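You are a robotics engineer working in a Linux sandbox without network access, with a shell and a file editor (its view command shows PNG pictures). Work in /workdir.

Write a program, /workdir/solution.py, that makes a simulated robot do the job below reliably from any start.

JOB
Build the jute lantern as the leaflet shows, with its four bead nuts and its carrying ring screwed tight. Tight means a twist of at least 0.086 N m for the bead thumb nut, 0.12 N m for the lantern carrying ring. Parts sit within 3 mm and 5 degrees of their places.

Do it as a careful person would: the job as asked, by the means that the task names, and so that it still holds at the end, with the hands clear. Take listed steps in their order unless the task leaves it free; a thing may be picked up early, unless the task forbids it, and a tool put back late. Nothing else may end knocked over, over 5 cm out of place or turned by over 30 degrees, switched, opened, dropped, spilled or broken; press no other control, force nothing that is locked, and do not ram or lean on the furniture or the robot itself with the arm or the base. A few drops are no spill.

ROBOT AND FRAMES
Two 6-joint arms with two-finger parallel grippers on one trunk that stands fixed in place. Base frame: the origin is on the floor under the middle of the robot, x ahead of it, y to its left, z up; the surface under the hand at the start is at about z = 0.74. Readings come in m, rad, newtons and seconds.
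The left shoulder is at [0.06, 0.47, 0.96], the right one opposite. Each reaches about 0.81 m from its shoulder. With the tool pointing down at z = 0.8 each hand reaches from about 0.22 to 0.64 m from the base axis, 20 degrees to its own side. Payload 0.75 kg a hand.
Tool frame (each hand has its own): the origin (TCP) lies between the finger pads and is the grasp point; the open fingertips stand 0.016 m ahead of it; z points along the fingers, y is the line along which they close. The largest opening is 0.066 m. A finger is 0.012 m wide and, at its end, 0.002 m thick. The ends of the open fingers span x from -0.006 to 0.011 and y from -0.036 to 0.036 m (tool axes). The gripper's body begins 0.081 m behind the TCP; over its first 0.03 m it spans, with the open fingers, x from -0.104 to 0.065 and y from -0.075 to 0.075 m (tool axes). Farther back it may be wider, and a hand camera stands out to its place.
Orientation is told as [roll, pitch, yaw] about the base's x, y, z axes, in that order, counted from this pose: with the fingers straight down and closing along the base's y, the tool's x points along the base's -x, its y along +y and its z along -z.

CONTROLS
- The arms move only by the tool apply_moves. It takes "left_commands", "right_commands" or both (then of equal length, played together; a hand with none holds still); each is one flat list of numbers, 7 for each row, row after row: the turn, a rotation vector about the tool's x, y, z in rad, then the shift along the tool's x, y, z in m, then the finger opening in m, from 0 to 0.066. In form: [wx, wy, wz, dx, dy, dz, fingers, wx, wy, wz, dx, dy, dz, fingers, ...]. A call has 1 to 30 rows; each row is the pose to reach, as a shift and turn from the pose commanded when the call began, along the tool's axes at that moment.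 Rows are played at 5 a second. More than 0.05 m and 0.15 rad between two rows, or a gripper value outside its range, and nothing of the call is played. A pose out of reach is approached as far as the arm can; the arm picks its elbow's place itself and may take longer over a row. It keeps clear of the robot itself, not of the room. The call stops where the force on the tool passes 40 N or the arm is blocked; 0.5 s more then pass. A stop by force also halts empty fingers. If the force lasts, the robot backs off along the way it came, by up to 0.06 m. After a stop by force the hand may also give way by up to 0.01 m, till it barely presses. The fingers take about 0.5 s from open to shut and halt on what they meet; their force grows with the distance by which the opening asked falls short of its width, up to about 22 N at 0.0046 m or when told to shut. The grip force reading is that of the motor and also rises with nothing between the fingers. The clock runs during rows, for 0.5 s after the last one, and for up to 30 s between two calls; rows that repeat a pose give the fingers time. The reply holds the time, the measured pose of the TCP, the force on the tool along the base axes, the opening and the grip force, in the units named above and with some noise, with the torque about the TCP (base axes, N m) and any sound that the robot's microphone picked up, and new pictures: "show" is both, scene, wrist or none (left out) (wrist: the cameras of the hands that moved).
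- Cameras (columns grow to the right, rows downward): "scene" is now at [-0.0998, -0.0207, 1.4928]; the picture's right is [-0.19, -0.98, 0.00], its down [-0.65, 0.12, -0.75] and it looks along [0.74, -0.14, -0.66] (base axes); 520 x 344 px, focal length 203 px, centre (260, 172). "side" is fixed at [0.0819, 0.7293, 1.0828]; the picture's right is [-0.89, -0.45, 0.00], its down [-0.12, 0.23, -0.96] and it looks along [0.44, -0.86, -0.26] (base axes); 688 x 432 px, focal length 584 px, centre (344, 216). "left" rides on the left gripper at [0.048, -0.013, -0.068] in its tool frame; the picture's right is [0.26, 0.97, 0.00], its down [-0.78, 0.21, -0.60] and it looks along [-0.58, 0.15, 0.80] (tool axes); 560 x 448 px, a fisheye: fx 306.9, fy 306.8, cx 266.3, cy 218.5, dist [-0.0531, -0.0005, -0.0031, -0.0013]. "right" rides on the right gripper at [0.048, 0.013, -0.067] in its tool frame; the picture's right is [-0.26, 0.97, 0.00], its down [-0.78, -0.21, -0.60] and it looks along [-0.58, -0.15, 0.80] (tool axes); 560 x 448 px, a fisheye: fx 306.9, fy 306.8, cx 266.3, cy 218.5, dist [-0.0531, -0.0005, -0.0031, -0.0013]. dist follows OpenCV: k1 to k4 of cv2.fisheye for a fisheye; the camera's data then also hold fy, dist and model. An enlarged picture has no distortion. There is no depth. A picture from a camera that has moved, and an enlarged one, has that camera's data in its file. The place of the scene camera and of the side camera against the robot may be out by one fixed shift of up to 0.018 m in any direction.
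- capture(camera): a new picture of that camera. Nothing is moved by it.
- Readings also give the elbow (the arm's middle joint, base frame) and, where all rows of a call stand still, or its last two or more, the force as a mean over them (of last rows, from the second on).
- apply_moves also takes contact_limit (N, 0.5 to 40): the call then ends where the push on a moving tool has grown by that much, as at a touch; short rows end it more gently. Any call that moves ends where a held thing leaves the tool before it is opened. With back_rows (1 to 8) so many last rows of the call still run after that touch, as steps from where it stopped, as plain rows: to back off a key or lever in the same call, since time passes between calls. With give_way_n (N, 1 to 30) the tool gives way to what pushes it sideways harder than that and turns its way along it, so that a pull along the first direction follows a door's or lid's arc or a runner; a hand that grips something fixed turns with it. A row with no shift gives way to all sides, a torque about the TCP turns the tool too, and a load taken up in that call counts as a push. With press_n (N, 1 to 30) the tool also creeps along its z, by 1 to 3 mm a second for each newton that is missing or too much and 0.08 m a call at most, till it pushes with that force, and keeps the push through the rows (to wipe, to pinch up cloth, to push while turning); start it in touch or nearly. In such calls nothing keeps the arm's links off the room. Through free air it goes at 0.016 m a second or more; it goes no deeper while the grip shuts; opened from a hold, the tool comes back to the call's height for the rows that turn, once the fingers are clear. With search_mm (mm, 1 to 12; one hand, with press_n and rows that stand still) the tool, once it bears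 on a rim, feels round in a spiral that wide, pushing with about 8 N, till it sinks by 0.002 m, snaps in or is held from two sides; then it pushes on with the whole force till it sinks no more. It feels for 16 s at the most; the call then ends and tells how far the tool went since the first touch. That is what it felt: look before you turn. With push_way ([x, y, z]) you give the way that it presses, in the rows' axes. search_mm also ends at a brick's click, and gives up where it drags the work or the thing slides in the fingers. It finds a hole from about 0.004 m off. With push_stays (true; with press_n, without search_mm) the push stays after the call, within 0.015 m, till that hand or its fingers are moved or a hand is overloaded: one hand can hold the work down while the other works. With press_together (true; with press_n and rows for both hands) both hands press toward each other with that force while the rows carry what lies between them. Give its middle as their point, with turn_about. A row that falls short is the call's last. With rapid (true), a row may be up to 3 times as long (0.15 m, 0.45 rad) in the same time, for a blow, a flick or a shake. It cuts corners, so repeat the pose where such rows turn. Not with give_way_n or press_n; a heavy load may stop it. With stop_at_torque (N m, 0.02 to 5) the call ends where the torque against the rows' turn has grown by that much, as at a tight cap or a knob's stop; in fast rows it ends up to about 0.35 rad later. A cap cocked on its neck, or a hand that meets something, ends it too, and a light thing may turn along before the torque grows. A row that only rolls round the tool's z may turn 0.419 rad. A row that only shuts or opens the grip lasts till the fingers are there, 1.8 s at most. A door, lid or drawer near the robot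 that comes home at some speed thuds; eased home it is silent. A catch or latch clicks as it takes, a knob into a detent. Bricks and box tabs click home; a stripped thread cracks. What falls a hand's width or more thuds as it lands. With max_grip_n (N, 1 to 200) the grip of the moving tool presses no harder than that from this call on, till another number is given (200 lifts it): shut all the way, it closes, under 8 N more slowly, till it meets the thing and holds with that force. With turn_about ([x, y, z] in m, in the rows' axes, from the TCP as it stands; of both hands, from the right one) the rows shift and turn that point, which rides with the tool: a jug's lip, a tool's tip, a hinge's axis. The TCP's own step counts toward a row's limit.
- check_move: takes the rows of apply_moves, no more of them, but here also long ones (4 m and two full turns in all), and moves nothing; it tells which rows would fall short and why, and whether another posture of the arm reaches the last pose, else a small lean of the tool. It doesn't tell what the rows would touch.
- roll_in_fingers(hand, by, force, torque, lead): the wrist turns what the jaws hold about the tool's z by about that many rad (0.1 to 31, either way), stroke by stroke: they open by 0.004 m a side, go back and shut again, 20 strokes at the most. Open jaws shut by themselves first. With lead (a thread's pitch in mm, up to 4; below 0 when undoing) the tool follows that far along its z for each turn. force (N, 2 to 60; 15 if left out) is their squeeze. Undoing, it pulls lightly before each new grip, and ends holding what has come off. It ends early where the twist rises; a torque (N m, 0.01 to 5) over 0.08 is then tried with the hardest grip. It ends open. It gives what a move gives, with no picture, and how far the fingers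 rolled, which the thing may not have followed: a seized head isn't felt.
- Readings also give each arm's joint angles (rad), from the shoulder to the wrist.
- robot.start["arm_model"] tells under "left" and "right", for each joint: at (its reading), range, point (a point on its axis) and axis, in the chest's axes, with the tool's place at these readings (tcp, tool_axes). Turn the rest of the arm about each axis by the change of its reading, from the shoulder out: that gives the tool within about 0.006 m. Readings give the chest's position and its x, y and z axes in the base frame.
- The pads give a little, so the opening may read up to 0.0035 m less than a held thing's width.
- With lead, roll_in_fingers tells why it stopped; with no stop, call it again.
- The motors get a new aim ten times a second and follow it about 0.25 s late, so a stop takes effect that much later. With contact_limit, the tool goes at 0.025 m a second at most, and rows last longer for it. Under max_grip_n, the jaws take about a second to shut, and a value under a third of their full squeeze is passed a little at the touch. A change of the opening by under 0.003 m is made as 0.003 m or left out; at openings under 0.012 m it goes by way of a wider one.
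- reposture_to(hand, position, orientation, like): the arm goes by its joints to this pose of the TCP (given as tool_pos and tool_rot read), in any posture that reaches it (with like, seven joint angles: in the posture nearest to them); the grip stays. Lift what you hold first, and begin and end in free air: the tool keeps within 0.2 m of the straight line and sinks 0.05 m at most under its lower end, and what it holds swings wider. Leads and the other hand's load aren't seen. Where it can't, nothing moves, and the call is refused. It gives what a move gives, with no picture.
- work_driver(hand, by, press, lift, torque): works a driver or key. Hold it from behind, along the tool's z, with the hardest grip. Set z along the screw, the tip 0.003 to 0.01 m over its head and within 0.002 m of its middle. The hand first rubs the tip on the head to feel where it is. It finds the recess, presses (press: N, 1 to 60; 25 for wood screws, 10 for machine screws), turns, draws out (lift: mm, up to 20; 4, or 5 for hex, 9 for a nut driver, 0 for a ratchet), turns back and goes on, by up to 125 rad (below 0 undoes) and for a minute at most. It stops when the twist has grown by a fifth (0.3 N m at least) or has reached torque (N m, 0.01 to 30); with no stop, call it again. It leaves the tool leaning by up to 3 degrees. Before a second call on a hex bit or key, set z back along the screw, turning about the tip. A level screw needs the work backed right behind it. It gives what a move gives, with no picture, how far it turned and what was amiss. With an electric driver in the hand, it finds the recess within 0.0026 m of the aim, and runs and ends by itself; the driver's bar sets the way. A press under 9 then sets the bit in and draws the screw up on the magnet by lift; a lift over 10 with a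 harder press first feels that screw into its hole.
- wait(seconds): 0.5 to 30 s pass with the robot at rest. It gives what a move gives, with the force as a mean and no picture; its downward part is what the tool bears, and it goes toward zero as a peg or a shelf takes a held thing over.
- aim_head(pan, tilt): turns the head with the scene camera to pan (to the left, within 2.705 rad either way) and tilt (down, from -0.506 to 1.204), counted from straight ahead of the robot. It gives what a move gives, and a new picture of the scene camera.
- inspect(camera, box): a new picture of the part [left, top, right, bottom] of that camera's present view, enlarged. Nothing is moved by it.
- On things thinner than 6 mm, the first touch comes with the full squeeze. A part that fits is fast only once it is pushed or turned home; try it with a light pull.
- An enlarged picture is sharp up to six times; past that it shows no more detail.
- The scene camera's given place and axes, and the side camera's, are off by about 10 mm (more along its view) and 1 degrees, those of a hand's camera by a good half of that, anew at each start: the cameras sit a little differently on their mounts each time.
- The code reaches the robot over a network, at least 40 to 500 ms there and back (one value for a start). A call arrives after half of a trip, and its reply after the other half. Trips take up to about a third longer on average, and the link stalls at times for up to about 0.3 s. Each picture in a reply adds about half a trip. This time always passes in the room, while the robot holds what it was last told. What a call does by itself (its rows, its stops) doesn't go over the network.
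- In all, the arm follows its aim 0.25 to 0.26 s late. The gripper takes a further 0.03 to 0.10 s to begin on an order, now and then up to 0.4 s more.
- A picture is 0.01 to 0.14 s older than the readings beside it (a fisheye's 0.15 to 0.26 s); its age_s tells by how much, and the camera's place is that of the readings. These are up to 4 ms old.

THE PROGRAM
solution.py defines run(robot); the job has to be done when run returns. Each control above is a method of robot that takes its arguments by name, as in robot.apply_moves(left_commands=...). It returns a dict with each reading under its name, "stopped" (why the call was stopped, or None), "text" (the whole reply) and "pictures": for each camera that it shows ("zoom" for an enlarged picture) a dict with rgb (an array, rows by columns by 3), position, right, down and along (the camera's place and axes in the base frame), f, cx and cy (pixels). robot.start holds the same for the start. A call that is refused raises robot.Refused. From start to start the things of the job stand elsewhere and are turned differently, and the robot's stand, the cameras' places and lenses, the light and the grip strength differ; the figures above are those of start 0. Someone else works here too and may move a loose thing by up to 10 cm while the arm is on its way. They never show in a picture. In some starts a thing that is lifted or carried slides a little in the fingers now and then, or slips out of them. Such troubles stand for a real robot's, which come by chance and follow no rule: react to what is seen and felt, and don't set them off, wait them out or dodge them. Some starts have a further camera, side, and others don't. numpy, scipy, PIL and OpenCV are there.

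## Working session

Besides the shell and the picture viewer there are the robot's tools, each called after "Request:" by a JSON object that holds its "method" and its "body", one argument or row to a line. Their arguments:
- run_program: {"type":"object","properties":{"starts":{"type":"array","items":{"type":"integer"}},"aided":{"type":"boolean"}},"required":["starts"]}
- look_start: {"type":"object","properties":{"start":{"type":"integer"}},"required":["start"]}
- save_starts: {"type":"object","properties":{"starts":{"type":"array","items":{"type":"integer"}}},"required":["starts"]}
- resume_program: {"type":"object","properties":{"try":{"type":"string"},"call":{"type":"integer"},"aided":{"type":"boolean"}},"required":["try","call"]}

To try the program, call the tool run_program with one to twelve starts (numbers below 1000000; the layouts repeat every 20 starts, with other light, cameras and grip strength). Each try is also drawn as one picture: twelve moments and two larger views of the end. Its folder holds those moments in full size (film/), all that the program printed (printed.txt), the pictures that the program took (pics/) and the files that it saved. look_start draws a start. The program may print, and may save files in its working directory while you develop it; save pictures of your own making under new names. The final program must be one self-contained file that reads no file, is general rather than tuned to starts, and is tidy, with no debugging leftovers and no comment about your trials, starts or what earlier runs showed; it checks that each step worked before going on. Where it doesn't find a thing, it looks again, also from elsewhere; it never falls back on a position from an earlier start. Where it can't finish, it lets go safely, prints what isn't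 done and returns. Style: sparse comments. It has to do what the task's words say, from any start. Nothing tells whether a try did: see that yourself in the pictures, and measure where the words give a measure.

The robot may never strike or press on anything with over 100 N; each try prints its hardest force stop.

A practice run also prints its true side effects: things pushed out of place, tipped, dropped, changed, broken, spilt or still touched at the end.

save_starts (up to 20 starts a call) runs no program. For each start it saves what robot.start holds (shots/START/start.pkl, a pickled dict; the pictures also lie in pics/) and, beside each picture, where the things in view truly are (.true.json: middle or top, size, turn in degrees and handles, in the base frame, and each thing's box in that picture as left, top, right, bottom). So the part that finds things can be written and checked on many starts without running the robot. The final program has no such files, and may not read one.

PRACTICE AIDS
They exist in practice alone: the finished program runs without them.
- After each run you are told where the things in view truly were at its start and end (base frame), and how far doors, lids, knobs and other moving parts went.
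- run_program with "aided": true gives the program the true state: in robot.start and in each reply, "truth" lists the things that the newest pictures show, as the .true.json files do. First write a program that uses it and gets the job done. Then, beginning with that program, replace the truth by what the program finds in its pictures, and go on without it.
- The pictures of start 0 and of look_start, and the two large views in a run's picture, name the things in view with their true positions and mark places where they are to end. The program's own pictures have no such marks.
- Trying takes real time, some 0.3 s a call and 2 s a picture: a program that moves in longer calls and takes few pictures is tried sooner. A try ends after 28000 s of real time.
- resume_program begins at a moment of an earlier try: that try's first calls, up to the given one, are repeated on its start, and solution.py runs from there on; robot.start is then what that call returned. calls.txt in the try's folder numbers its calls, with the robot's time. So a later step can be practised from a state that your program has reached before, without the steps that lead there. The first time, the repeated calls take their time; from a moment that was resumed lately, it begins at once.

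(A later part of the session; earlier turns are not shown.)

```bash
cd /workdir && cat src/j_job.py
```

```text
# ---------------------------------------------------------------- the job

RELAY = 1.2
STANDS = dict(post=yawed(EYE, 360, 45), ring=yawed(RING_LYING, 360, 45), candle=[EYE] + yawed(ON_SIDE, 360, 45))
# Pitch and depth of the thread, the turns before the twist is felt for, the squeeze to turn with,
# the rise in twist that shows the part tight, and the step between readings of the twist.
THREADS = dict(nut=(0.75 * MM, 5.0 * MM, 6.1, 20, 0.12, 0.2), ring=(1.0 * MM, 6.0 * MM, 5.75, 18, 0.16, 0.17))


class Planner(Finder):
    """Each plan is a cost and the first thing to do."""

    def stage(self, arm, part, grips, poses, rise, spare=1.0, more=()):
        return Stage(arm, grips, poses, rise, self.obstacles(arm, [part], False) + list(more), spare, len(grips.T) == 1)

    def sources(self, part):
        """For each arm that may begin: its grips, and the stage of picking up unless it holds the part already."""
        arm, grips, poses = self.holder(part), self.grips[part.name], part.T @ TURNS[part.name]
        if arm:
            grips = arm.hold[None]
            grips.T = inv(arm.grip)[None]
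            return {arm: (grips, [])}
        if part.name in FLIPS and lean_of(part.T) > 0.5:
            poses = np.r_[poses, part.T @ FLIPS[part.name] @ TURNS[part.name]]
        return {arm: (grips, [self.stage(arm, part, grips, poses, LIFT)]) for arm in self.arms}

    def begin(self, arm, part, grip, poses, then):
        return then if arm.held is part else partial(self.pick, arm, part, grip, poses[0], LIFT)

    def at_place(self, arm, part, grips, place):
        drops = np.repeat(place.drops, len(place.turns))
        poses = shifted(np.tile(place.T @ place.turns, (len(place.drops), 1, 1)), np.outer(drops, UP))
        stage = self.stage(arm, part, grips, poses, place.mouths[0] + 0.014 - drops[:, None, None], 0.5)
        stage.cost += (1.0 * (drops > 0) + 40 * drops)[:, None]
        return stage

    def last_leg(self, arm, part, place):
        """Where the part is to go after a change of grip; a lying candle has to be stood up first."""
        grips = self.grips[part.name]
        if part.name != 'candle' or lean_of(part.T) < 0.5:
            return self.at_place(arm, part, grips, place)
        stage = self.stage(arm, part, grips, at(*self.free_spots(part)[0]) @ TURNS[part.name], LIFT)
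        stage.cost += RELAY
        return stage

    def plan(self, parts, place, straight=True):
        """The cheapest way for one of the parts to its place: straight, by way of the mat, or from hand to hand."""
        best, sources = (np.inf, None, None), {part: self.sources(part) for part in parts}
        for part in parts if straight else []:
            for arm, (grips, picks) in sources[part].items():
                cost, j, poses = cheapest(*picks, self.at_place(arm, part, grips, place), limit=best[0])
                if poses:
                    best = cost, part, self.begin(arm, part, grips[j], poses, partial(self.insert, arm, place, poses[-1]))
        for part in parts:
            puts = {arm: self.last_leg(arm, part, place) for arm in self.arms}
            least = min(cheapest(*picks)[0] if picks else 0 for _, picks in sources[part].values())
            least += RELAY + min(cheapest(stage, limit=best[0] - RELAY - least)[0] for stage in puts.values())
            for ways in [self.handovers] * (part.name in ('panel', 'plate')) + [self.stopovers]:
                if least < best[0]:
                    best = min([best, *ways(part, sources[part], puts, best[0])], key=first)
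        note('PLAN', place.kind, best[0], best[2] and best[2].func.__name__, best[2] and [a.name for a in best[2].args if isinstance(a, Arm)][0])
        return best

    def free_spots(self, part):
        """Spots on the mat with room for the part, those first that both hands reach well and that were seen bare."""
        points = np.c_[tuple(grid(np.arange(-0.16, 0.11, 0.03), np.arange(-0.27, 0.28, 0.03), [0]))]
        size = 0.03 if part.name == 'ring' else part.shape.width
        things = [thing for thing in self.landmarks[1:] + self.parts if thing is not part] + [self.leaflet]
        room = clearance(np.c_[points + 0.008 * UP, np.full(len(points), size)][:, None], things, 0.06)
        far = np.max([norm(points - arm.frames(HOME)[0][:3, 3], axis=1) for arm in self.arms], 0)
        around = (points[:, None] + np.r_[circle(6), [UP * 0]] * size).reshape(-1, 3)
        bare = np.any([survey.bare(around, []) for survey in self.overviews], 0).reshape(len(points), -1).all(1)
        fixtures = self.bench.shape.corners[self.bench.shape.corners[:, 2] > 0]
        fits = (room > max(0.02, 0.6 * size)) & (points[:, 0] - size > DIM['mat_x0'] * MM) & (norm(points - part.p, axis=1) > 1.2 * size)
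        fits &= norm((points[:, None] - fixtures)[..., :2], axis=2).min(1) > 0.8 * size
        return points[fits][np.argsort((far - 2 * room - bare)[fits])]

    def stands(self, part):
        """Poses in which the part can be left, each with the way to leave it there."""
        if part.name not in ('panel', 'plate'):
            turns = STANDS.get(part.name, [EYE])[:1 if part.name == 'candle' and lean_of(part.T) < 0.5 else None]
            for point, R in itertools.product(self.free_spots(part)[:8 if len(turns) == 1 else 4], turns):
                yield resting(part.shape, R, point), self.set_down
        elif self.holder(part):
            for point in HOLDERS[part.name]:
                slot = Place(part.name, self.bench, point, [14])
                if not any(slot.has_entered(other) for other in self.loose(part.name)):
                    yield slot.T, partial(self.slot_in, slot) if part.name == 'panel' else self.set_down

    def stopovers(self, part, sources, puts, limit):
        for T, leave in self.stands(part):
            poses = T @ TURNS[part.name]
            rest = RELAY + min(cheapest(self.stage(arm, part, put.grips, poses, LIFT), put, limit=limit - RELAY)[0]
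                               for arm, put in puts.items())
            for arm, (grips, picks) in sources.items() if rest < limit else []:
                cost, j, found = cheapest(*picks, self.stage(arm, part, grips, poses, LIFT), limit=limit - rest)
                if found:
                    limit = cost + rest - 0.05
                    yield cost + rest, part, self.begin(arm, part, grips[j], found, partial(leave, arm, found[-1]))

    def handovers(self, part, sources, puts, limit):
        for giver, (grips, picks) in sources.items():
            taker = self.other(giver)
            for ahead, yaw in itertools.product((0.3, 0.37), vec(0, 25, -25, 50, -50) * DEG):
                poses = at(*carry(self.trunk.T, vec(ahead, 0, 0))[:2], 0.2, yaw) @ TURNS[part.name]
                take = self.stage(taker, part, puts[taker].grips, poses, 0)
                for _ in range(8):
                    rest, k, taken = cheapest(take, puts[taker], limit=limit - RELAY)
                    if not taken:
                        break
                    grip = take.grips[k]
                    T = taken[0] @ grip.T
                    hands = [body for step in (0, T[:3, :3] @ grip.out) for body in taker.bodies(taker.solve(shifted(T, step)), grip.gap())]
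                    cost, j, found = cheapest(*picks, self.stage(giver, part, grips, poses, 0, more=hands), limit=limit - RELAY - rest)
                    if found:
                        limit = cost + rest + RELAY - 0.05
                        then = partial(self.hand_over, giver, found[-1], grip, inv(found[-1]) @ taken[0])
                        yield cost + rest + RELAY, part, self.begin(giver, part, grips[j], found, then)
                        break
                    take.cost[norm((poses[:, None] @ take.grips.T - T)[..., :3, 3], axis=-1) < 0.008] = np.inf


class Builder(Planner):
    def __init__(self, robot):
        super().__init__(robot)
        self.done, self.mishaps = [], (Trouble, robot.Refused, ValueError)

    def places(self):
        """The leaflet's steps in their order."""
        base, rod = self.base, DIM['rod']
        yield Place('socket', base, (0, 0, 12), [6], drops=[3])
        yield Place('candle', base, (0, 0, 15.5), [14.5], drops=[8])
        for k in (0, 3, 1, 2):
            yield Place('post', base, (*np.multiply(CORNERS[k], rod), 12), [129, 108, 6], np.pi + k * np.pi / 2)
        for i, j in ((1, 0), (-1, 0), (0, 1), (0, -1)):
            posts = [part for part in self.built if part.name == 'post' and part.p @ (i, j, 0) > 0]
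            label = 'lattice' if j else 'rosette'
            yield Place('panel', base, (i * rod, j * rod, 18), [100], abs(j) * np.pi / 2, label, posts, drops=[10, 20, 30, 40])
        yield Place('plate', base, (0, 0, 118), [23])
        plate = self.built[-1]
        for k in (0, 3, 1, 2):
            yield Place('nut', base, (*np.multiply(CORNERS[k], rod), 139), [9.5], slack=1.5)
        yield Place('roof', plate, (0, 0, 1), [7], guides=[plate])
        roof = self.built[-1]
        yield Place('ring', roof, (0, 0, DIM['knob_z'] + 6.4), [3.6], guides=[roof], slack=1.0)

    def candidates(self, place):
        return [part for part in self.loose(place.kind) if part.label == place.label]

    def choose(self, place):
        """Looks the bench over and returns the part that is best taken next."""
        self.scan()
        if not self.candidates(place):
            self.hunt(lambda: self.candidates(place))
        parts = self.candidates(place)
        if not parts:
            for roof in self.loose('roof'):
                self.set_aside(roof)
            raise Trouble(f'no {place.kind} is in sight')
        part = parts[0] if len(parts) == 1 else self.plan(parts, place)[1] or parts[0]
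        return part if part.name in HOLDERS and part.shown else self.examine(part)

    def fetch(self, part, place, regrip):
        """Gets the part into its place, and returns the arm that holds it there."""
        for _ in range(7):
            action = self.plan([part], place, not regrip)[2] or regrip and self.plan([part], place)[2] or self.room_for(part)
            if not action:
                break
            action()
            if action.func == self.insert:
                return action.args[0]
            regrip = False
        raise Trouble(f'no hand can bring the {part.name} to its place')

    def room_for(self, part):
        """What to do where no way to its place is open: lay the part down, or move away the one that hems it in."""
        def gap(other):
            return norm(other.p - part.p) - other.shape.width

        others = [other for other in self.loose() if other is not part and other.name not in ('panel', 'plate') and gap(other) < 0.07]
        mover = part if self.holder(part) else min(others, key=gap, default=None)
        return mover and partial(self.set_aside, mover)

    def set_aside(self, part):
        """Leaves the part on a stand or, failing that, on the mat in a posture that the hand can give it."""
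        postures = [part.T[:3, :3]] + yawed(ON_SIDE, 360, 45) * (part.name in ('nut', 'post'))
        spots = [(resting(part.shape, R, point), self.set_down) for R in postures for point in self.free_spots(part)[:24:2]]
        sources = self.sources(part)
        for (T, leave), (arm, (grips, picks)) in itertools.product([*self.stands(part), *spots], sources.items()):
            _, j, poses = cheapest(*picks, self.stage(arm, part, grips, T @ TURNS[part.name], LIFT))
            if poses:
                if picks:
                    self.pick(arm, part, grips[j], poses[0], LIFT)
                return leave(arm, poses[-1])
        raise Trouble(f'the {part.name} cannot be set aside')

    def reseat(self, part, place):
        """Takes hold again of a part that has stuck on its way in, and brings it home."""
        (_, j, poses), arm = min([(cheapest(*picks), arm) for arm, (_, picks) in self.sources(part).items()], key=lambda way: way[0][0])
        if not poses:
            raise Trouble(f'no hand can reach the stuck {part.name}')
        self.pick(arm, part, self.grips[part.name][j], poses[0], 0)
        self.insert(arm, place, place.T @ place.turn_of(part))
        return arm

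    def sits(self, part, place, eyes):
        """Measures a part that has been let go in its place, or above it to slide home."""
        (middle, radius), fall = self.spot(part), max(place.miss(part)[1], 0)
        if fall > 2.5 * MM:
            self.look(eyes, spots=[(middle - UP * fall / 2, radius + fall / 2)])
            trials = []
            for part.T in shifted(part.T, np.outer(np.arange(-fall, 2 * MM, 3 * MM), UP)):
                part.cov = spread(1, 1.5, 1, 1.2)
                place.confine(part)
                trials.append((fit(self.views, self.things(), [part], [part])[part][0], part.T))
            note('SLID', [(round(share, 2), round((T[2, 3] - place.T[2, 3]) / MM)) for share, T in trials])
            part.T = max(trials, key=first)[1]
        for wide in (1, 9):
            part.cov = wide * spread(1, 1.5, 1, 2)
            place.confine(part)
            (share, _), = self.look(eyes, [part], [self.spot(part)])
            if share > 0.45:
                break
        aside, height, lean = place.miss(part)
        note('PLACED', part.name, share, aside / MM, height / MM, lean / DEG)
        if share < 0.25:
            self.forget(part)
            raise Trouble(f'the {part.name} has left its place')
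        return aside < 3 * MM and place.rise(part) < place.slack + MM and lean < 5 * DEG

    def put(self, place, attempt):
        part = next((part for part in self.parts if part not in self.built and part.name == place.kind
                     and (self.holder(part) or place.has_entered(part))), None) or self.choose(place)
        stuck = bool(place.has_entered(part) and not self.holder(part))
        for arm in self.arms * stuck:
            self.park(arm)
        if not (stuck and self.sits(part, place, [self.head])):
            arm = self.reseat(part, place) if stuck else self.fetch(part, place, attempt % 2 == 0 and bool(self.holder(part)))
            self.jostled()
            self.let_go(arm)
            if not self.sits(part, place, [arm, self.other(arm), self.head]):
                raise Trouble(f'the {part.name} does not sit in its place')
        if place.kind not in THREADS:
            place.settle(part)
        self.built.append(part)

    def screw(self, place, attempt):
        """Turns the last part home stroke by stroke, and judges by its height and by the twist that it takes."""
        part = self.built[-1]
        pitch, depth, free_turns, squeeze, torque, step = THREADS[part.name]
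        height = place.miss(part)[1]
        _, arm, grip, high, low = min([self.arc(arm, part, place.T @ at(0, 0, height)) for arm in self.arms], key=first)
        if not grip:
            raise Trouble(f'no hand can turn the {part.name}')
        note('ARC', part.name, arm.name, np.arccos(-grip.T[2, 2]) / DEG, high / DEG, low / DEG)
        rapid = bool(-grip.T[2, 2] > np.cos(15 * DEG))

        def poses(headings, drops=0.0):
            return place.T @ frame(rot_z(headings), np.multiply.outer(height - drops, UP)) @ grip.T

        def start():
            """A nut can be held at any heading, the ring along or across its loop."""
            lag = (high + 0.2 - yaw_of(inv(place.T) @ part.T)) % (np.pi / 2) - 0.2
            return high - max(lag, 0) * (part.name == 'ring')

        def sweep(begin, end, drop=0.0):
            shares = np.linspace(0, 1, int(abs(end - begin) / (7.8 * DEG * (1 + rapid))) + 2)[1:]
            return arm.solve(poses(begin + shares * (end - begin), shares * drop))

        def wind_back(now):
            if abs(start() - now) > 0.1:
                arm.play(sweep(now, start()), rest=2, rapid=rapid)
            return start()

        self.park(self.other(arm))
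        part.T = place.T @ at(0, 0, height, yaw_of(inv(place.T) @ part.T))
        heading = start()
        self.reach(arm, part, Grips(**{**vars(grip), 'T': inv(part.T) @ poses(heading)}))
        looked, overrun, felt, idle = place.turned, 0.0, 0, [0.03]
        for _ in range(15 + int(9 * LAP / (high - low))):
            headings = np.linspace(high, low, 60)
            headings = headings[leeway(arm.solve(poses(headings))) > -0.02]
            high, low = headings[[0, -1]] if len(headings) > 30 else (high, low)
            begin = heading = wind_back(heading)
            self.adjust(arm, poses(heading), carry(place.T, height * UP), 0.7 * MM, 3)
            arm.set_gap(0, max_grip_n=squeeze + 12 * overrun)
            note('shut', state(self, arm))
            if arm.opening < 2.5 * MM:
                raise Trouble(f'the grip missed the {part.name}')
            tight, width = False, arm.opening
            while heading > low + 1e-3 and not tight:
                end = max(heading - max(LAP * (free_turns - place.turned), step), low)
                try:
                    arm.play(sweep(heading, end, pitch * (heading - end) / LAP + 0.5 * MM), free=False, rapid=rapid, stop_at_torque=1.4 * torque)
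                except Stopped:
                    tight, end = True, heading + wrap(yaw_of(inv(place.T) @ arm.hand() @ inv(grip.T)) - heading + 2) - 2
                height = max(height - pitch * (heading - end) / LAP, -depth)
                place.turned += max(heading - end, 0.1) / LAP
                heading, twist = end, -arm.moment @ arm.hand()[:3, 2] / max(-grip.T[2, 2], 0.7)
                note('   turn', heading / DEG, 'twist', -twist, tight, state(self, arm), 'lag', (arm.command - arm.q) * 1e3)
                near = place.turned > free_turns - 0.01
                tight |= abs(arm.opening - width) > 2 * MM or near and twist - np.median(idle) > torque
                idle += [twist] * (not near)
            overrun += min((begin - heading) / LAP, max(place.turned - 6.1, 0)) * (height + depth < 1.3 * MM)
            part.T = place.T @ at(0, 0, height, yaw_of(inv(place.T) @ part.T) + heading - begin)
            arm.play([arm.q, arm.q], free=False, gap=vec(0, grip.gap()))
            heading = wind_back(heading)
            if near or tight or part.name == 'ring' or place.turned > looked + 0.7:
                part.cov, looked = spread(0.3, 18 if tight else 6, 0.4, 0.8), place.turned
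                self.jostled()
                self.look([arm, self.head], [part], [self.spot(part)], starts=48 if tight else 12)
                height = place.miss(part)[1]
            home = near and height + depth < 1.3 * MM
            felt = felt + 1 if tight and home else max(felt - 1, 0)
            note('STROKE', 'turns', place.turned, 'height', (height + depth) / MM, 'tight', tight, 'felt', felt, 'over', overrun)
            if felt == 3 or home and overrun > 1.4:
                return self.let_go(arm)
        raise Trouble(f'the {part.name} does not screw home')

    def recover(self, place):
        """Brings both hands into the clear after a mishap."""
        for arm in self.arms:
            if arm.held and not self.has_load(arm):
                self.forget(arm.held)
                arm.held = None
            if arm.held:
                inside = place.has_entered(arm.held)
                rise = place.mouths[0] + 0.014 - place.miss(arm.held)[1] if inside else LIFT - arm.held.p[2]
                if rise > 0:
                    arm.slide(shifted(arm.hand(), UP * rise), 0.004, rest=2, partly=True)
            elif arm.hold:
                self.let_go(arm)
        self.find_base()

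    def persist(self, step, place):
        for attempt in range(1, 7):
            try:
                return step(place, attempt)
            except self.mishaps as trouble:
                note('TROUBLE', repr(trouble))
                last = trouble
            try:
                self.recover(place)
            except self.mishaps as trouble:
                print(f'No clean way out: {trouble}.')
        raise last

    def prepare(self):
        for arm in self.arms:
            arm.sync(HOME)
        self.find_kit()
        self.find_leaflet(self.overview())
        self.scan()
        for arm in self.arms:
            self.tune(arm)
            self.park(arm)

    def fit_in(self, place):
        self.persist(self.put, place)
        if place.kind in THREADS:
            self.persist(self.screw, place)
        self.done.append(place)

    def check_lantern(self):
        """Looks at the finished lantern with the hands away."""
        for arm in self.arms:
            self.park(arm)
        self.find_base()
        for place, part in zip(self.done[-2:], self.built[-2:]):
            part.cov = spread(1.5, 2, 1.5, 1.5)
            (share, _), = self.look([self.head], [part], [self.spot(part)])
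            aside, height, lean = place.miss(part)
            note('FINAL', part.name, share, aside / MM, height / MM, lean / DEG)
            if share < 0.25 or aside > 3 * MM or height > 3 * MM or lean > 5 * DEG:
                raise Trouble(f'the {part.name} has left its place')

    def withdraw(self):
        for arm in self.arms:
            try:
                if arm.held:
                    self.set_aside(arm.held)
                self.park(arm)
            except self.mishaps as trouble:
                print(f'The {arm.name} arm stays where it is: {trouble}.')


def run(robot):
    builder = Builder(robot)
    try:
        builder.prepare()
        for place in builder.places():
            builder.fit_in(place)
        builder.check_lantern()
        print('The lantern is built.')
    except builder.mishaps as trouble:
        left = {kind: count - sum(place.kind == kind for place in builder.done) for kind, count in KIT.items()}
        print(f'Not done: {trouble}. Still to fit:', ', '.join(f'{n} x {kind}' for kind, n in left.items() if n) or 'nothing')
        builder.withdraw()
```

```bash
cd /workdir && cat src/h_hands.py
```

```text
# ---------------------------------------------------------------- basic skills

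LIFT = 0.036
# The parts that give in a grip, and the squeeze to hold them with.
SOFT = dict(roof=7, ring=12)


class Place:
    """Where a kind of part belongs on its anchor.

    On its way in it can catch at the mouths, and from the drops it slides home by itself: both are heights over that place.
    """

    def __init__(self, kind, anchor, point, mouths, yaw=0.0, label=None, guides=(), slack=1.3, drops=()):
        self.kind, self.anchor, self.label, self.guides = kind, anchor, label, list(guides)
        self.search, self.turned = 0.45 * MM, 0.0
        self.turns, self.drops = TURNS['nut' if kind == 'ring' else kind], vec(0, *drops) * MM
        self.offset, self.mouths, self.slack = at(*vec(*point) * MM, yaw), [mouth * MM for mouth in mouths], slack * MM

    @property
    def T(self):
        return self.anchor.T @ self.offset

    def miss(self, part):
        """How far the part is off sideways, how high it stands, and by how much it leans."""
        local = inv(self.T) @ part.T
        return norm(local[:2, 3]), local[2, 3], lean_of(local)

    def rise(self, part):
        """How high the part's highest side stands over its seat."""
        _, height, lean = self.miss(part)
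        return height + max(lean - 0.7 * DEG, 0) * part.shape.width

    def has_entered(self, part):
        aside, height, lean = self.miss(part)
        return aside < 12 * MM and height < self.mouths[0] + 2 * MM and lean < 12 * DEG

    def turn_of(self, part):
        """That one of the part's equal turns which it is nearest to."""
        return min(self.turns, key=lambda T: abs(yaw_of(inv(self.T @ T) @ part.T)))

    def confine(self, part):
        """A part that is well into its place has only its play to be off sideways."""
        gain = part.cov[:, 3:5] @ np.linalg.inv(part.cov[3:5, 3:5] + np.eye(2) * (0.7 * MM) ** 2)
        part.T, part.cov = nudged(part.T, gain @ (self.T[:2, 3] - part.p[:2])), part.cov - gain @ part.cov[3:5]

    def settle(self, part):
        """Takes the part to rest flat on its seat."""
        local = inv(self.T) @ part.T
        part.T = self.T @ at(*local[:2, 3], 0, yaw_of(local))


class Worker(Cell):
    def __init__(self, robot):
        super().__init__(robot)
        self.grips = make_grips(self.shapes)

    def tune(self, arm):
        """Learns the arm's errors from a few looks at the base."""
        target, good = vec(-0.02, -0.03 * arm.side, 0.03), 0
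        for n, (heading, rise) in enumerate([(35, 50), (5, 30), (85, 35), (45, 70), (50, 22), (20, 45), (70, 55), (30, 35)]):
            def wish(h, r, far):
                return 4 * wrap(h - heading * DEG * arm.side) ** 2 + 6 * (r - rise * DEG) ** 2 + 4 * far

            q = self.viewpoint(arm, target, 0.05, wish, self.landmarks, near=0.33 if n == 0 else 0.2)
            if q is None:
                continue
            self.travel(arm, q, (0.05, 0.016, OPEN, 0.03)[n % 4])
            self.look([arm], spots=[(target, 0.1)])
            good += self.quality > 0.45
            if good < 2 and self.quality < 0.45:
                good = 0
                arm.start_afresh()
            if n < 3 or np.trace(arm.mount.cov[3:, 3:]) > (2 * MM) ** 2:
                self.find_mount(arm)
            if good == 5:
                return
        if good < 3:
            raise Trouble(f'the {arm.name} hand camera does not make out the base')

    def adjust(self, arm, goal, point, tolerance, tries=5):
        """Trims the hand until the point that it carries (given where it is to be) is within tolerance across."""
        local = carry(inv(goal), point)
        for _ in range(tries):
            hand = arm.hand()
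            miss, askew = point - carry(hand, local), norm(twist_between(hand, goal)[:3])
            if norm(miss[:2]) < tolerance and abs(miss[2]) < tolerance + MM and askew < 0.8 * DEG:
                return
            arm.slide(goal if askew > 0.5 * DEG else shifted(hand, miss))

    def spot(self, part):
        return carry(part.T, part.shape.middle), 1.15 * part.shape.radius + 4 * MM

    def holder(self, part):
        return next((arm for arm in self.arms if arm.held is part), None)

    def check_hold(self, arm, eyes, spots, also=(), inside=None):
        """Measures how the held part sits; between flat pads it can slide two ways and pivot."""
        part, hand = arm.held, arm.hand()
        if not self.has_load(arm):
            raise Trouble(f'the {part.name} has left the {arm.name} hand')
        self.squash(arm)
        x, y, z = hand[:3, :3].T
        ways = vec([*y, *np.cross(y, part.p - carry(hand, TIP))], [0, 0, 0, *x], [0, 0, 0, *z]).T * [2.5 * DEG, 2.5 * MM, 2.5 * MM]
        for wide in (1, 16):
            part.cov = wide * (ways @ ways.T + spread(0.8, 0.8, 0.6, 0.6))
            if inside and wide == 1:
                inside.confine(part)
            for body in also:
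                body.cov = spread(0.2, 1, 0.4, 0.3)
            (share, count), *_ = self.look(eyes, [part, *also], spots, starts=16 * int(np.sqrt(wide)))
            if share > 0.5:
                return
        if share < 0.3 and count > 8:
            raise Trouble(f'the {part.name} is not in the {arm.name} hand as it should be')

    def squash(self, arm):
        if arm.held.name in SOFT:
            note('squash', state(self, arm))
            factor = min((arm.opening + 0.7 * MM) / arm.hold.width, 1)
            arm.held.shape = self.shapes[arm.held.name].squashed(arm.grip[1, :3], factor)

    def has_load(self, arm):
        return arm.opening > 0.45 * arm.hold.width

    def reach(self, arm, part, grip):
        """Brings the open fingers round the part."""
        was, T = part.T, part.T @ grip.T
        self.travel(arm, arm.solve(shifted(T, T[:3, :3] @ grip.out)), grip.gap())
        part.cov = spread(1, 3, 2.5, 1.2)
        (share, count), = self.look([arm], [part], [self.spot(part)])
        change = twist_between(was, part.T)
        if share < 0.3 or count < 10 or norm(change[3:]) > 8 * MM or norm(change[:3]) > 10 * DEG:
            part.shown = 0
            raise Trouble(f'the {part.name} is not where it was')
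        T, arm.hold = part.T @ grip.T, grip
        near = shifted(T, T[:3, :3] @ (grip.out - 0.018 * unit(grip.out)))
        arm.slide(near)
        self.adjust(arm, near, carry(near, TIP), 1.0 * MM, 3)
        arm.slide(T, 0.005, free=False)
        self.adjust(arm, T, carry(T, TIP), 1.2 * MM, 2)

    def pick(self, arm, part, grip, T, rise):
        """Takes the part, which lies at T, from the bench or from the other hand."""
        giver, part.T = self.holder(part), T
        if giver:
            giver.take(part)
        else:
            self.park(self.other(arm))
        self.reach(arm, part, grip)
        arm.set_gap(0, rest=1, max_grip_n=SOFT.get(part.name, 200))
        note('grip', part.name, arm.opening / MM, grip.width / MM, twist_between(part.T @ grip.T, arm.hand()) / U)
        if not -2 * MM < grip.width - arm.opening < (10 if part.name in SOFT else 4) * MM:
            raise Trouble(f'the grip missed the {part.name}')
        arm.take(part)
        arm.grip[1, 3] = inv(grip.T)[1, 3]
        if giver:
            self.let_go(giver)
            self.park(giver)
        elif rise:
            arm.slide(shifted(arm.hand(), UP * rise), 0.006, rest=3, partly=True)
        self.squash(arm)
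        part.cov = spread(2.5, 2.5, 1.5, 1.5)
        self.look([arm], [part], [self.spot(part)])

    def let_go(self, arm):
        """Opens as wide as there is room for, and backs off until the fingers are clear."""
        hand, grip = arm.hand(), arm.hold
        out = hand[:3, :3] @ grip.out
        q = arm.solve(shifted(hand, np.outer([0, 0.5, 1], out)))
        things = self.obstacles(arm, [part for part in self.parts if norm(part.p - carry(hand, inv(grip.T)[:3, 3])) < 8 * MM])
        roomy = [share for share in (2, 1.5, 1, 0.75) if clearance(arm.hull(q, grip.gap(share)), things, 0.01).min() > 3 * MM]
        arm.play([arm.q], free=False)
        if arm.held:
            arm.held.shape, arm.held = self.shapes[arm.held.name], None
        arm.set_gap(grip.gap(max(roomy, default=0.5)), max_grip_n=200)
        arm.hold = None
        arm.slide(shifted(hand, out), 0.007, rest=3, partly=True)

    def watch(self, arm, point, radius, skip):
        """Brings the idle hand's camera to see the point across the working hand's line of sight."""
        helper, way = self.other(arm), point - arm.camera().p

        def wish(heading, rise, far):
            return 1.2 * np.cos(heading - np.arctan2(way[1], way[0])) ** 2 + 4 * far + 1.5 * (rise - 0.55) ** 2

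        q = self.viewpoint(helper, point, radius, wish, skip, near=0.19, also=[arm.held.p + 9 * MM * circle(12)])
        if q is None:
            return [arm, self.head]
        self.travel(helper, q)
        return [arm, helper, self.head]

    def bring(self, arm, T, tolerance):
        self.adjust(arm, T @ inv(arm.grip), T[:3, 3], tolerance)

    def lower(self, arm, T):
        arm.slide(T @ inv(arm.grip), 0.003, free=False, rest=3)

    def insert(self, arm, place, goal):
        """Lowers the held part to its place in short steps, pecking at each mouth and wherever else it catches."""
        part, top, goal = arm.held, place.mouths[0], inv(place.T) @ goal
        drop, goal[2, 3] = goal[2, 3], 0
        floor, bias = drop if drop > MM else -3 * MM, 0 * UP
        misses, due, guided, inside = 0, np.inf, False, False
        radius = max(0.03, 1.1 * norm(part.shape.corners[:, :2], axis=1).max())

        def over(height, misses=0):
            aside = bias + (0.45 * MM if inside else place.search) * np.sqrt(misses // 2) * rot_z(2.4 * misses)[:, 0]
            return shifted(place.T @ goal @ at(0, 0, 0, 0.4 * MM / part.shape.width * (0, 1, -1)[misses % 3]), aside + UP * height)

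        if not place.has_entered(part):
            self.park(self.other(arm))
            self.travel(arm, arm.solve(over(top + 0.014) @ inv(arm.grip)))
        eyes = self.watch(arm, over(top)[:3, 3], 0.7 * radius, [part, self.base, *place.guides])
        for _ in range(50):
            spot = over(0)[:3, 3] + UP * np.clip(part.p[2] - over(0)[2, 3] - 5 * MM, 0, top)
            watching = ([arm], [], ()) if guided else (eyes, [(spot, radius)], place.guides)
            self.check_hold(arm, *watching, inside and place)
            height = place.miss(part)[1]
            note('insert', part.name, 'h', height / MM, 'due', due / MM, 'misses', misses, twist_between(over(height), part.T)[:5] / U[:5], arm.moment)
            if height < place.slack + drop:
                return
            height = place.rise(part)
            mouth = max([m for m in place.mouths if m < height + 2 * MM], default=0)
            if height > due and arm.has_crept():
                continue
            if height > due:
                misses, mouth = misses + 1, max(mouth, height)
                if misses > 14:
                    break
                self.jostled()
                bias = np.clip(bias + (place.T[:3, 3] - part.p) * vec(0.5, 0.5, 0) * inside, -1.5 * MM, 1.5 * MM)
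                arm.slide(over(mouth + 4 * MM) @ inv(arm.grip), 0.004)
            elif due < np.inf and not guided:
                misses = 0
            inside = mouth < top - 2 * MM
            if height > mouth + 20 * MM or not mouth:
                aim = max(height - 26 * MM, mouth + 4 * MM if mouth else floor)
                due, guided = aim + 6 * MM if aim > 0 else place.slack, aim > max(mouth, drop) + 16 * MM
                self.lower(arm, over(aim))
            else:
                self.bring(arm, over(mouth + 2.5 * MM, misses), 0.5 * MM)
                due, guided = max(mouth - 2 * MM, place.slack), False
                self.lower(arm, over(max(mouth - 6 * MM, floor), misses))
        place.search = min(place.search + 0.4 * MM, 1.3 * MM)
        raise Trouble(f'the {part.name} does not go in')

    def set_down(self, arm, T):
        part = arm.held
        self.park(self.other(arm))
        self.travel(arm, arm.solve(shifted(T, UP * 0.018) @ inv(arm.grip)))
        self.check_hold(arm, [arm, self.head], [self.spot(part)])
        self.bring(arm, shifted(T, UP * 0.005), 2 * MM)
        self.lower(arm, shifted(T, -UP * 0.003))
        if part.p[2] > T[2, 3] + 4 * MM:
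            raise Trouble(f'something lies under the {part.name}')
        self.let_go(arm)
        part.T, part.cov = T, spread(1, 3, 2.5, 0.5)
        self.look([arm], [part], [self.spot(part)])

    def slot_in(self, slot, arm, T):
        self.insert(arm, slot, T)
        self.let_go(arm)

    def hand_over(self, giver, T, grip, turn_by):
        part = giver.held
        self.park(self.other(giver))
        self.travel(giver, giver.solve(T @ inv(giver.grip)))
        self.check_hold(giver, [giver], [self.spot(part)])
        self.pick(self.other(giver), part, grip, part.T @ turn_by, 0)

    def arc(self, arm, part, T):
        """The best sweep of this hand round the part at T: its cost, the arm, the grip and the first and last heading."""
        things, headings = self.obstacles(arm, [part], False), np.arange(180, -540, -4) * DEG
        best = np.inf, arm, None, 0, 0
        for grip in self.grips['turn ' + part.name]:
            poses = T @ frame(rot_z(headings[:90])) @ grip.T
            q = arm.solve(poses)
            fine = (leeway(q) > 0.03) & (np.abs(q - np.roll(q, 1, 0)).max(1) < 0.2)
            fine &= leeway(arm.solve(shifted(poses, poses[:, :3, :3] @ grip.out))) > 0
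            if fine.any():
                fine[fine] = clearance(arm.hull(q[fine], grip.gap()), things, 0.01) > 2 * MM
            for start, end in np.flatnonzero(np.diff(np.r_[0, fine, fine, 0].astype(int))).reshape(-1, 2):
                spare = max(end - start - 54, 0) // 2
                high, low = headings[start + spare], headings[end - spare - 1]
                if high - low > 0.3:
                    best = min(best, (grip.cost + 2 / (high - low), arm, grip, high, low), key=first)
        return best
```

```bash
cd /workdir && cat src/a_geom.py && cat /tmp/t1.py && cat dev/mock2.py
```

```text
"""Builds the jute lantern: finds the kit, plans tilted grasps, and seats each part under the cameras."""
import copy
import itertools
from contextlib import suppress
from functools import partial

import cv2
import numpy as np
from scipy.sparse.csgraph import dijkstra
from scipy.spatial import ConvexHull
from scipy.spatial.transform import Rotation

MM = 1e-3
DEG = np.pi / 180
LAP = 2 * np.pi
UP = np.array([0.0, 0.0, 1.0])
EYE = np.eye(3)
norm = np.linalg.norm


class Trouble(Exception):
    """A step did not work out."""


class Stopped(Trouble):
    """The robot ended a move early."""


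# ---------------------------------------------------------------- geometry

def vec(*values):
    return np.array(values, float)


def first(items):
    return items[0]


def unit(v):
    return v / np.maximum(norm(v, axis=-1, keepdims=True), 1e-12)


def wrap(angle, period=LAP):
    return (angle + period / 2) % period - period / 2


def axis_turn(angle, i, j):
    angle = np.asarray(angle, float)
    R = np.zeros(angle.shape + (3, 3))
    R[..., 3 - i - j, 3 - i - j] = 1
    R[..., i, i] = R[..., j, j] = np.cos(angle)
    R[..., j, i] = np.sin(angle)
    R[..., i, j] = -R[..., j, i]
    return R


def rot_x(angle):
    return axis_turn(angle, 1, 2)


def rot_y(angle):
    return axis_turn(angle, 2, 0)


def rot_z(angle):
    return axis_turn(angle, 0, 1)


def turn(w):
    return Rotation.from_rotvec(w).as_matrix()


def turn_vector(R):
    return Rotation.from_matrix(R.reshape(-1, 3, 3)).as_rotvec().reshape(R.shape[:-1])


def shortest_turn(a, b):
    axis = np.cross(a, b)
    if norm(axis) < 1e-9:
        return EYE if a @ b > 0 else turn(np.pi * unit(np.cross(a, [0.3, 0.5, 0.8])))
    return turn(unit(axis) * np.arctan2(norm(axis), a @ b))


def frame(R=EYE, p=(0.0, 0.0, 0.0)):
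    R, p = np.asarray(R, float), np.asarray(p, float)
    T = np.zeros(np.broadcast_shapes(R.shape[:-2], p.shape[:-1]) + (4, 4))
    T[..., :3, :3] = R
    T[..., :3, 3] = p
    T[..., 3, 3] = 1
    return T


def at(x, y, z, yaw=0.0):
    return frame(rot_z(yaw), (x, y, z))


def inv(T):
    R = np.swapaxes(T[..., :3, :3], -1, -2)
    return frame(R, -(R @ T[..., :3, 3:])[..., 0])


def carry(T, points):
    return points @ np.swapaxes(T[..., :3, :3], -1, -2) + (T[..., None, :3, 3] if np.ndim(points) > 1 else T[:3, 3])


def shifted(T, step):
    return frame(T[..., :3, :3], T[..., :3, 3] + step)


def nudged(T, twist):
    return frame(turn(twist[:3]) @ T[:3, :3], T[:3, 3] + twist[3:])


def squared(T):
    u, _, v = np.linalg.svd(T[:3, :3])
    return frame(u @ v, T[:3, 3])


def twist_between(A, B):
    return np.concatenate([turn_vector(B[..., :3, :3] @ np.swapaxes(A[..., :3, :3], -1, -2)), (B - A)[..., :3, 3]], -1)


def between(A, B, shares):
    twist = np.outer(shares, twist_between(A, B))
    return frame(turn(twist[:, :3]) @ A[:3, :3], A[:3, 3] + twist[:, 3:])


def turned_about(T, R, point):
    return frame(R, point - R @ point) @ T


def spread(lean, yaw, side, height):
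    return np.diag(vec(lean * DEG, lean * DEG, yaw * DEG, side * MM, side * MM, height * MM) ** 2)


def lean_of(T):
    return float(np.arccos(np.clip(T[2, 2], -1, 1)))


def yaw_of(T):
    return float(np.arctan2(T[1, 0] - T[0, 1], T[0, 0] + T[1, 1]))


def circle(n, phase=0.0):
    a = (np.arange(n) + phase) * LAP / n
    return np.c_[np.cos(a), np.sin(a), np.zeros(n)]

exec(open('/workdir/dev/replay.py').read())
def ringT(p,lean,yaw):
    z=np.r_[np.array(lean)*DEG,0]; z[2]=np.sqrt(max(1-z@z,0)); return z
for run,p,lean,sg in (('023_start122',(142.2,-363,5.5),(43.97,-34.73),-1),('023_start137',(145.4,-352.2,2.5),(-26.5,50.6),1)):
    w=load_ck(run,'16'); w.overviews=[]; 
    r=P(w,'ring')[0]; z=np.r_[np.array(lean)*DEG,0]; z[2]=sg*np.sqrt(max(1-z@z,0)); x=unit(np.cross(UP,z)); r.T=frame(np.c_[x,np.cross(z,x),z],vec(*p)*MM)
    print(run,'centre',carry(r.T,vec(0,0,.032))/MM)
    place=Place('ring', w.built[-1], (0, 0, DIM['knob_z'] + 6.4), [3.6], guides=[w.built[-1]], slack=1.0)
    for arm,(grips,picks) in w.sources(r).items():
        s=picks[0]; print(arm.name,'reach',np.isfinite(s.cost).sum(1)); c0=s.cost.copy()
        s.check(s.cost,10000); print('  free',np.isfinite(s.cost).sum(1))
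        put=w.at_place(arm,r,grips,place); put.check(put.cost,10000)
        for k,j in zip(*np.nonzero(np.isfinite(c0))):
            T=s.poses[k]@grips.T[j]; print('   ',k,j,'tilt',round(np.arccos(-T[2,2])/DEG),'w',grips.width[j],round(c0[k,j],2),round(s.cost[k,j],2),'put',put.cost[:,j].min().round(2))
"""Displaced nuts/ring/candle/socket: python3 dev/mock2.py kind seed count"""
exec(open('/workdir/dev/mock.py').read().split("if __name__")[0])
kind,seed,count=sys.argv[1],int(sys.argv[2]),int(sys.argv[3])
for i in range(seed,seed+count):
    rng=np.random.default_rng(i); n=i%20; w,R=setup(n); t0=time.process_time()
    want=rng.integers(KIT[kind]) if kind!='nut' else 3
    for place in w.places():
        if place.kind==kind and sum(p.name==kind for p in w.built)==want: break
        c=w.candidates(place); p=c[rng.integers(len(c))]; p.T=shifted(place.T,-UP*THREADS.get(place.kind,[0,0])[1]); w.built.append(p)
    p=w.candidates(place)[0]; T=p.T
    for k in range(10000):
        a=rng.random()*LAP; d=rng.uniform(.04,.1)*vec(np.cos(a),np.sin(a),0); m=carry(T,p.shape.middle)+d
        if 'eave' in sys.argv: m=P(w,'roof')[0].p+rng.uniform(-.085,.085,3)*[1,1,0]
        p.T=resting(p.shape,T[:3,:3] if kind!='nut' else EYE,m)
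        pts=carry(p.T,p.shape.corners); pts[:,2]=np.maximum(pts[:,2],.003)
        if clearance(np.c_[pts,0*pts[:,0]][None],[t for t in w.landmarks+w.parts+[w.leaflet] if t is not p],.01)[0]>.002 and m[0]>-.225 and (m[0]<.05 or kind!='nut'): break
    R.place=place; OUT.clear(); R.low=1; where=p.p/MM
    try: w.put(place,1)
    except Trouble as e: OUT.append(f'FAIL({e})')
    print(i,where.round(),' '.join(OUT),f'low{R.low/MM:.1f}'*int(R.low<.5*MM),*[r.p[:2].round(3) for r in w.loose('roof') if 'None' in ' '.join(OUT)],f'cpu{time.process_time()-t0:.0f}',flush=True)
```

```bash
cd /workdir && cat src/d_arm.py
```

```text
# ---------------------------------------------------------------- the arms

SHOULDER, UPPER_ARM, FOREARM, TOOL = vec(0.06, -0.47, 0.96), vec(0.0597, 0, 0.3), 0.3, 0.1997
JOINT_LOW, JOINT_HIGH = vec(-2.6, -1.6, 0.42, -2.9, 0.15, -2.95), vec(2.6, 1.195, 2.9, 2.9, 2.12, 2.95)
LEVERS = vec(0.75, 0.75, 0.5, 0.25, 0.25, 0.2)
TOOL_DOWN = np.diag([-1.0, 1.0, -1.0])
OPEN = 0.066
# Spread of the joints' zero points, of the arm's footing and of the tool's seat, which the cameras then measure.
ARM_DOUBT = np.r_[vec(1, 1, 1, 2.5, 2.5, 2.5, 0.8, 0.8, 1.5) * DEG, [15 * MM] * 3, [0.5 * DEG] * 3, [1.2 * MM] * 3]


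def pointing(heading, tilt, lean=0.0):
    """Tool axes with the fingers tilted from straight down toward the heading and closing across it."""
    return rot_z(heading) @ rot_x(lean) @ rot_y(np.pi - tilt)


def links(side, q):
    """Frames of the upper arm, the forearm and the tool in the robot's frame."""
    q = np.moveaxis(q, -1, 0)
    upper = frame(rot_z(side * q[0]) @ rot_y(q[1]), SHOULDER * [1, side, 1])
    fore = upper @ frame(rot_y(q[2]) @ rot_z(side * q[3]), UPPER_ARM)
    R = rot_y(q[4]) @ rot_z(side * q[5])
    return upper, fore, fore @ frame(R, UP * FOREARM + R[..., 2] * TOOL)


def joints_at(side, T):
    x, y, z = np.moveaxis(T[..., :3, 3] - TOOL * T[..., :3, 2] - SHOULDER * [1, side, 1], -1, 0)
    upper, crook, heading = norm(UPPER_ARM), np.arctan2(UPPER_ARM[0], UPPER_ARM[2]), np.arctan2(y, x)
    bend = np.arccos(np.clip((x * x + y * y + z * z - upper ** 2 - FOREARM ** 2) / (2 * upper * FOREARM), -1, 1))
    rise = np.arctan2(np.hypot(x, y), z) - np.arctan2(FOREARM * np.sin(bend), upper + FOREARM * np.cos(bend))
    M = rot_y(-rise - bend) @ rot_z(-heading) @ T[..., :3, :3]
    return np.stack([side * heading, rise - crook, bend + crook, side * np.arctan2(M[..., 1, 2], M[..., 0, 2]),
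                     np.arccos(np.clip(M[..., 2, 2], -1, 1)), side * np.arctan2(M[..., 2, 1], -M[..., 2, 0])], -1)


def leeway(q):
    """How far the joints are from their nearest limit; below zero where the pose is out of reach."""
    return np.minimum(q - JOINT_LOW, JOINT_HIGH - q).min(-1)


def resampled(path, step):
    """The joint path in rows no longer than step (metres at the hand)."""
    lengths = np.r_[0, np.cumsum(norm(np.diff(path, axis=0) * LEVERS, axis=1))]
    marks = np.linspace(0, lengths[-1], int(lengths[-1] / step) + 2)
    return np.stack([np.interp(marks, lengths, column) for column in np.transpose(path)], 1)


class Eye:
    def __init__(self, robot, name):
        self.robot, self.name, self.lens = robot, name, Lens(robot.start['pictures'][name])

    def whole(self, camera):
        return View(self.robot.capture(camera=self.name)['pictures'][self.name], camera)

    def close_up(self, camera, point, radius):
        """An enlarged view round the point, if the camera has it in sight."""
        local, size = carry(inv(camera.T), point[None]), self.lens.size
        middle = self.lens.project(local)
        half = np.maximum(size / size.min() * radius * self.lens.f / norm(local), size / 12)
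        if local[0, 2] < 0 or not self.lens.shows(middle)[0] or half[0] > 0.3 * size[0]:
            return []
        middle = np.clip(middle[0], half, size - half)
        reply = self.robot.inspect(camera=self.name, box=np.r_[middle - half, middle + half].tolist())
        return [View(reply['pictures']['zoom'], camera)]


class Head(Eye):
    def __init__(self, robot):
        super().__init__(robot, 'scene')
        self.pose = None

    def camera(self):
        return Body(self.name, self.pose.T, cov=self.pose.cov + spread(0.005, 0.005, 0.05, 0.05))

    def saw(self, camera):
        self.pose = camera


class Arm(Eye):
    def __init__(self, robot, name):
        super().__init__(robot, name)
        self.side = 1 if name == 'right' else -1
        self.footing, self.lag = frame(), np.zeros((3, 6))
        self.start_afresh()
        self.held, self.grip, self.hold, self.gap = None, None, None, OPEN
        self.read(robot.start)
        self.command = self.q
        self.given_mount = inv(links(self.side, self.q)[2]) @ given_pose(robot.start['pictures'][name])
        self.mount = Body(name, self.given_mount, cov=spread(0.7, 0.7, 4.5, 6))
        self.spheres = hand_spheres(self.side)
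        self.shapes = [make_finger(1), make_finger(-1), make_blocks(palm_boxes(self.side)),
                       make_blocks([((-30, -30, -25), (30, 30, 300))]), make_blocks([((-30, -35, 0), (85, 35, 330))])]

    def start_afresh(self):
        self.errors, self.doubt, self.sights = np.zeros(18), np.diag(ARM_DOUBT ** 2), []
        self.calibrate()

    def read(self, reply):
        R = Rotation.from_euler('xyz', reply[self.name + '_tool_rot']).as_matrix() @ TOOL_DOWN
        self.q = joints_at(self.side, frame(R, reply[self.name + '_tool_pos']))
        self.opening, self.moment = reply[self.name + '_finger_gap'], vec(*reply[self.name + '_moment'])
        if self.held:
            self.held.T = self.hand() @ self.grip

    def frames(self, q):
        upper, fore, tool = links(self.side, q + self.errors[:6])
        return self.base @ upper, self.base @ fore, self.base @ tool @ self.seat

    def hand(self, q=None):
        return self.frames(self.q if q is None else q)[2]

    def solve(self, T):
        return joints_at(self.side, inv(self.base) @ T @ inv(self.seat)) - self.errors[:6]

    def bodies(self, q=None, gap=None):
        upper, fore, hand = self.frames(self.q if q is None else q)
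        half = (self.opening if gap is None else gap) / 2
        poses = [hand @ at(0, half, 0), hand @ at(0, -half, 0), hand, fore, upper]
        return [Body(self.name, T, shape) for T, shape in zip(poses, self.shapes)]

    def hull(self, q, gap, load=None):
        """Spheres that cover the forearm, the hand and its load at each of these joint angles."""
        _, fore, hand = self.frames(q)
        rows = self.spheres if load is None else np.r_[self.spheres, np.insert(load, 4, 0, 1)]
        points = carry(hand, rows[:, :3]) + (hand[:, :3, 1] * np.reshape(gap, (-1, 1)))[:, None] * rows[:, 4:]
        points = np.concatenate([points, carry(fore, np.outer(np.linspace(0, FOREARM, 9), UP))], 1)
        return np.concatenate([points, np.broadcast_to(np.r_[rows[:, 3], [0.045] * 9][:, None], (*points.shape[:2], 1))], 2)

    def load(self):
        if self.held:
            return np.c_[carry(self.grip, self.held.shape.spheres[:, :3]), self.held.shape.spheres[:, 3]]

    def take(self, part):
        self.held, self.grip = part, inv(self.hand()) @ part.T

    def camera_at(self, errors, q):
        base, seat = nudged(frame(), errors[6:12]) @ self.footing, nudged(frame(), errors[12:])
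        return base @ links(self.side, q + errors[:6])[2] @ seat @ self.mount.T

    def sensitivity(self, q):
        now = self.camera_at(self.errors, q)
        return now, np.stack([twist_between(now, self.camera_at(self.errors + step, q)) for step in np.eye(18) * 1e-5], -1) / 1e-5

    def camera(self):
        T, J = self.sensitivity(self.q)
        return Body(self.name, T, cov=J @ self.doubt @ J.T + spread(0.12, 0.12, 0.6, 0.6))

    def saw(self, camera):
        self.sights.append((self.q, camera.T, camera.cov))
        self.calibrate()

    def calibrate(self):
        """Fits the arm's errors to where its camera was seen to be, trusting recent and nearby sights most."""
        if self.sights:
            q, seen, cov = (np.array(column) for column in zip(*self.sights[-60:]))
            remote = np.minimum(norm((q - q[-1]) * LEVERS, axis=1) / 0.1 + 0.15 * np.arange(len(q))[::-1], 1)
            weights = np.linalg.inv(2 * cov + spread(0.1, 0.1, 0.5, 0.5) * (0.01 + remote ** 2)[:, None, None])
            for _ in range(4):
                now, J = self.sensitivity(q)
                miss = twist_between(now, seen)
                W = weights / (1 + np.einsum('ni,nij,nj->n', miss, weights, miss) / 200)[:, None, None]
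                self.doubt = np.linalg.inv(np.einsum('nia,nij,njb->ab', J, W, J) + np.diag(ARM_DOUBT ** -2))
                self.errors = self.errors + self.doubt @ (np.einsum('nia,nij,nj->a', J, W, miss) - self.errors / ARM_DOUBT ** 2)
        self.base, self.seat = nudged(frame(), self.errors[6:12]) @ self.footing, nudged(frame(), self.errors[12:])

    def trail(self, q, way):
        """By how much friction and weight keep each joint off its command when it moves this way (-1, 0 or 1)."""
        weight = 2.35e-3 * (6.8 * np.sin(q[1] + 0.2) + 4.05 * np.sin(q[1] + q[2]) + 0.3)
        middle = vec(-0.7e-3, 6.5e-3 + weight, 7e-3, 0, 1.5e-3, 0)
        half = vec(2.7e-3, 3.5e-3 + abs(weight), 7e-3, 3e-3, 4.5e-3, 3e-3)
        low, high = middle - half + self.lag[1], middle + half + self.lag[-1]
        return (low + high) / 2 - way * (high - low) / 2

    def send(self, commands, gap, **options):
        poses = links(self.side, np.r_[[self.command], commands])[2]
        steps = twist_between(poses[:-1], poses[1:])
        longest = 0.145 * (2 if options.get('rapid') else 1)
        counts = np.maximum(norm(steps[:, :3], axis=1) / longest, norm(steps[:, 3:], axis=1) / 0.048).astype(int) + 1
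        commands = np.concatenate([np.linspace(a, b, n + 1)[1:] for a, b, n in zip([self.command, *commands], commands, counts)])
        gaps = np.repeat(gap + 0 * counts, counts)
        for row in range(0, len(commands), 30):
            some, gap = commands[row:row + 30], gaps[row:row + 30]
            poses = inv(links(self.side, self.command)[2]) @ links(self.side, some)[2]
            rows = np.c_[turn_vector(poses[:, :3, :3]), poses[:, :3, 3], gap]
            reply = self.robot.apply_moves(**{self.name + '_commands': rows.ravel().tolist()}, **options)
            self.command, self.gap = some[-1], gap[-1]
            self.read(reply)
            if reply['stopped']:
                self.command = self.q - self.trail(self.q, 0)
                with suppress(self.robot.Refused):
                    self.sync(self.command)
                raise Stopped(f'the {self.name} arm was {reply["stopped"]}')

    def play(self, path, free=True, rest=0, gap=None, **options):
        """Runs through the joint path, commanding each joint ahead by what its friction holds it back."""
        steps = np.diff(np.r_[[self.q], path], axis=0)
        moving = np.abs(steps).sum(0) > vec(0.3, 0.3, 0.5, 1.5, 1.2, 1.5) * 1e-3
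        ways = np.sign(steps) * moving
        commands = [q - self.trail(q, way) for q, way in zip(path, ways)]
        gap = self.gap if gap is None else np.pad(gap, (1, rest), 'edge')
        self.send(np.array([self.q - self.trail(self.q, 0.7 * ways[0])] + commands + commands[-1:] * rest), gap, **options)
        if free:
            for j, way in enumerate(ways[-1].astype(int)):
                if way and np.all(ways[-3:, j] == way):
                    miss = np.clip(self.q[j] - path[-1][j], -6e-3, 6e-3)
                    self.lag[way, j] = np.clip(self.lag[way, j] + 0.3 * miss, -0.015, 0.015)

    def slide(self, goal, step=0.012, free=True, rest=0, partly=False):
        """Moves the hand along a straight line; with partly, as far as the arm can."""
        start = self.hand()
        twist = twist_between(start, goal)
        count = int(max(norm(twist[3:]), 0.15 * norm(twist[:3])) / step) + 1
        path = self.solve(between(start, goal, np.arange(1, count + 1) / count))
        fine = np.minimum.accumulate((leeway(path) > -0.09) & (np.abs(np.diff(np.r_[[self.q], path], axis=0)).max(1) < 0.8))
        if not (fine[-1] or partly):
            raise Trouble(f'the {self.name} arm does not reach that far')
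        if fine[0]:
            self.play(path[fine], free, rest)

    def set_gap(self, gap, rest=0, **options):
        self.send(np.array([self.command] * (1 + rest)), float(np.clip(gap, 0, OPEN)), **options)

    def has_crept(self):
        was = self.hand()
        self.set_gap(self.gap)
        return norm(twist_between(was, self.hand())[3:]) > 0.8 * MM

    def sync(self, q):
        """Goes there by the joints, which also makes the commanded pose known, at the start and after a stop."""
        T = links(self.side, q)[2]
        reply = self.robot.reposture_to(hand=self.name, position=T[:3, 3].tolist(), like=np.insert(q, 2, 0).tolist(),
                                        orientation=Rotation.from_matrix(T[:3, :3] @ TOOL_DOWN).as_euler('xyz').tolist())
        self.command = q
        self.read(reply)
```

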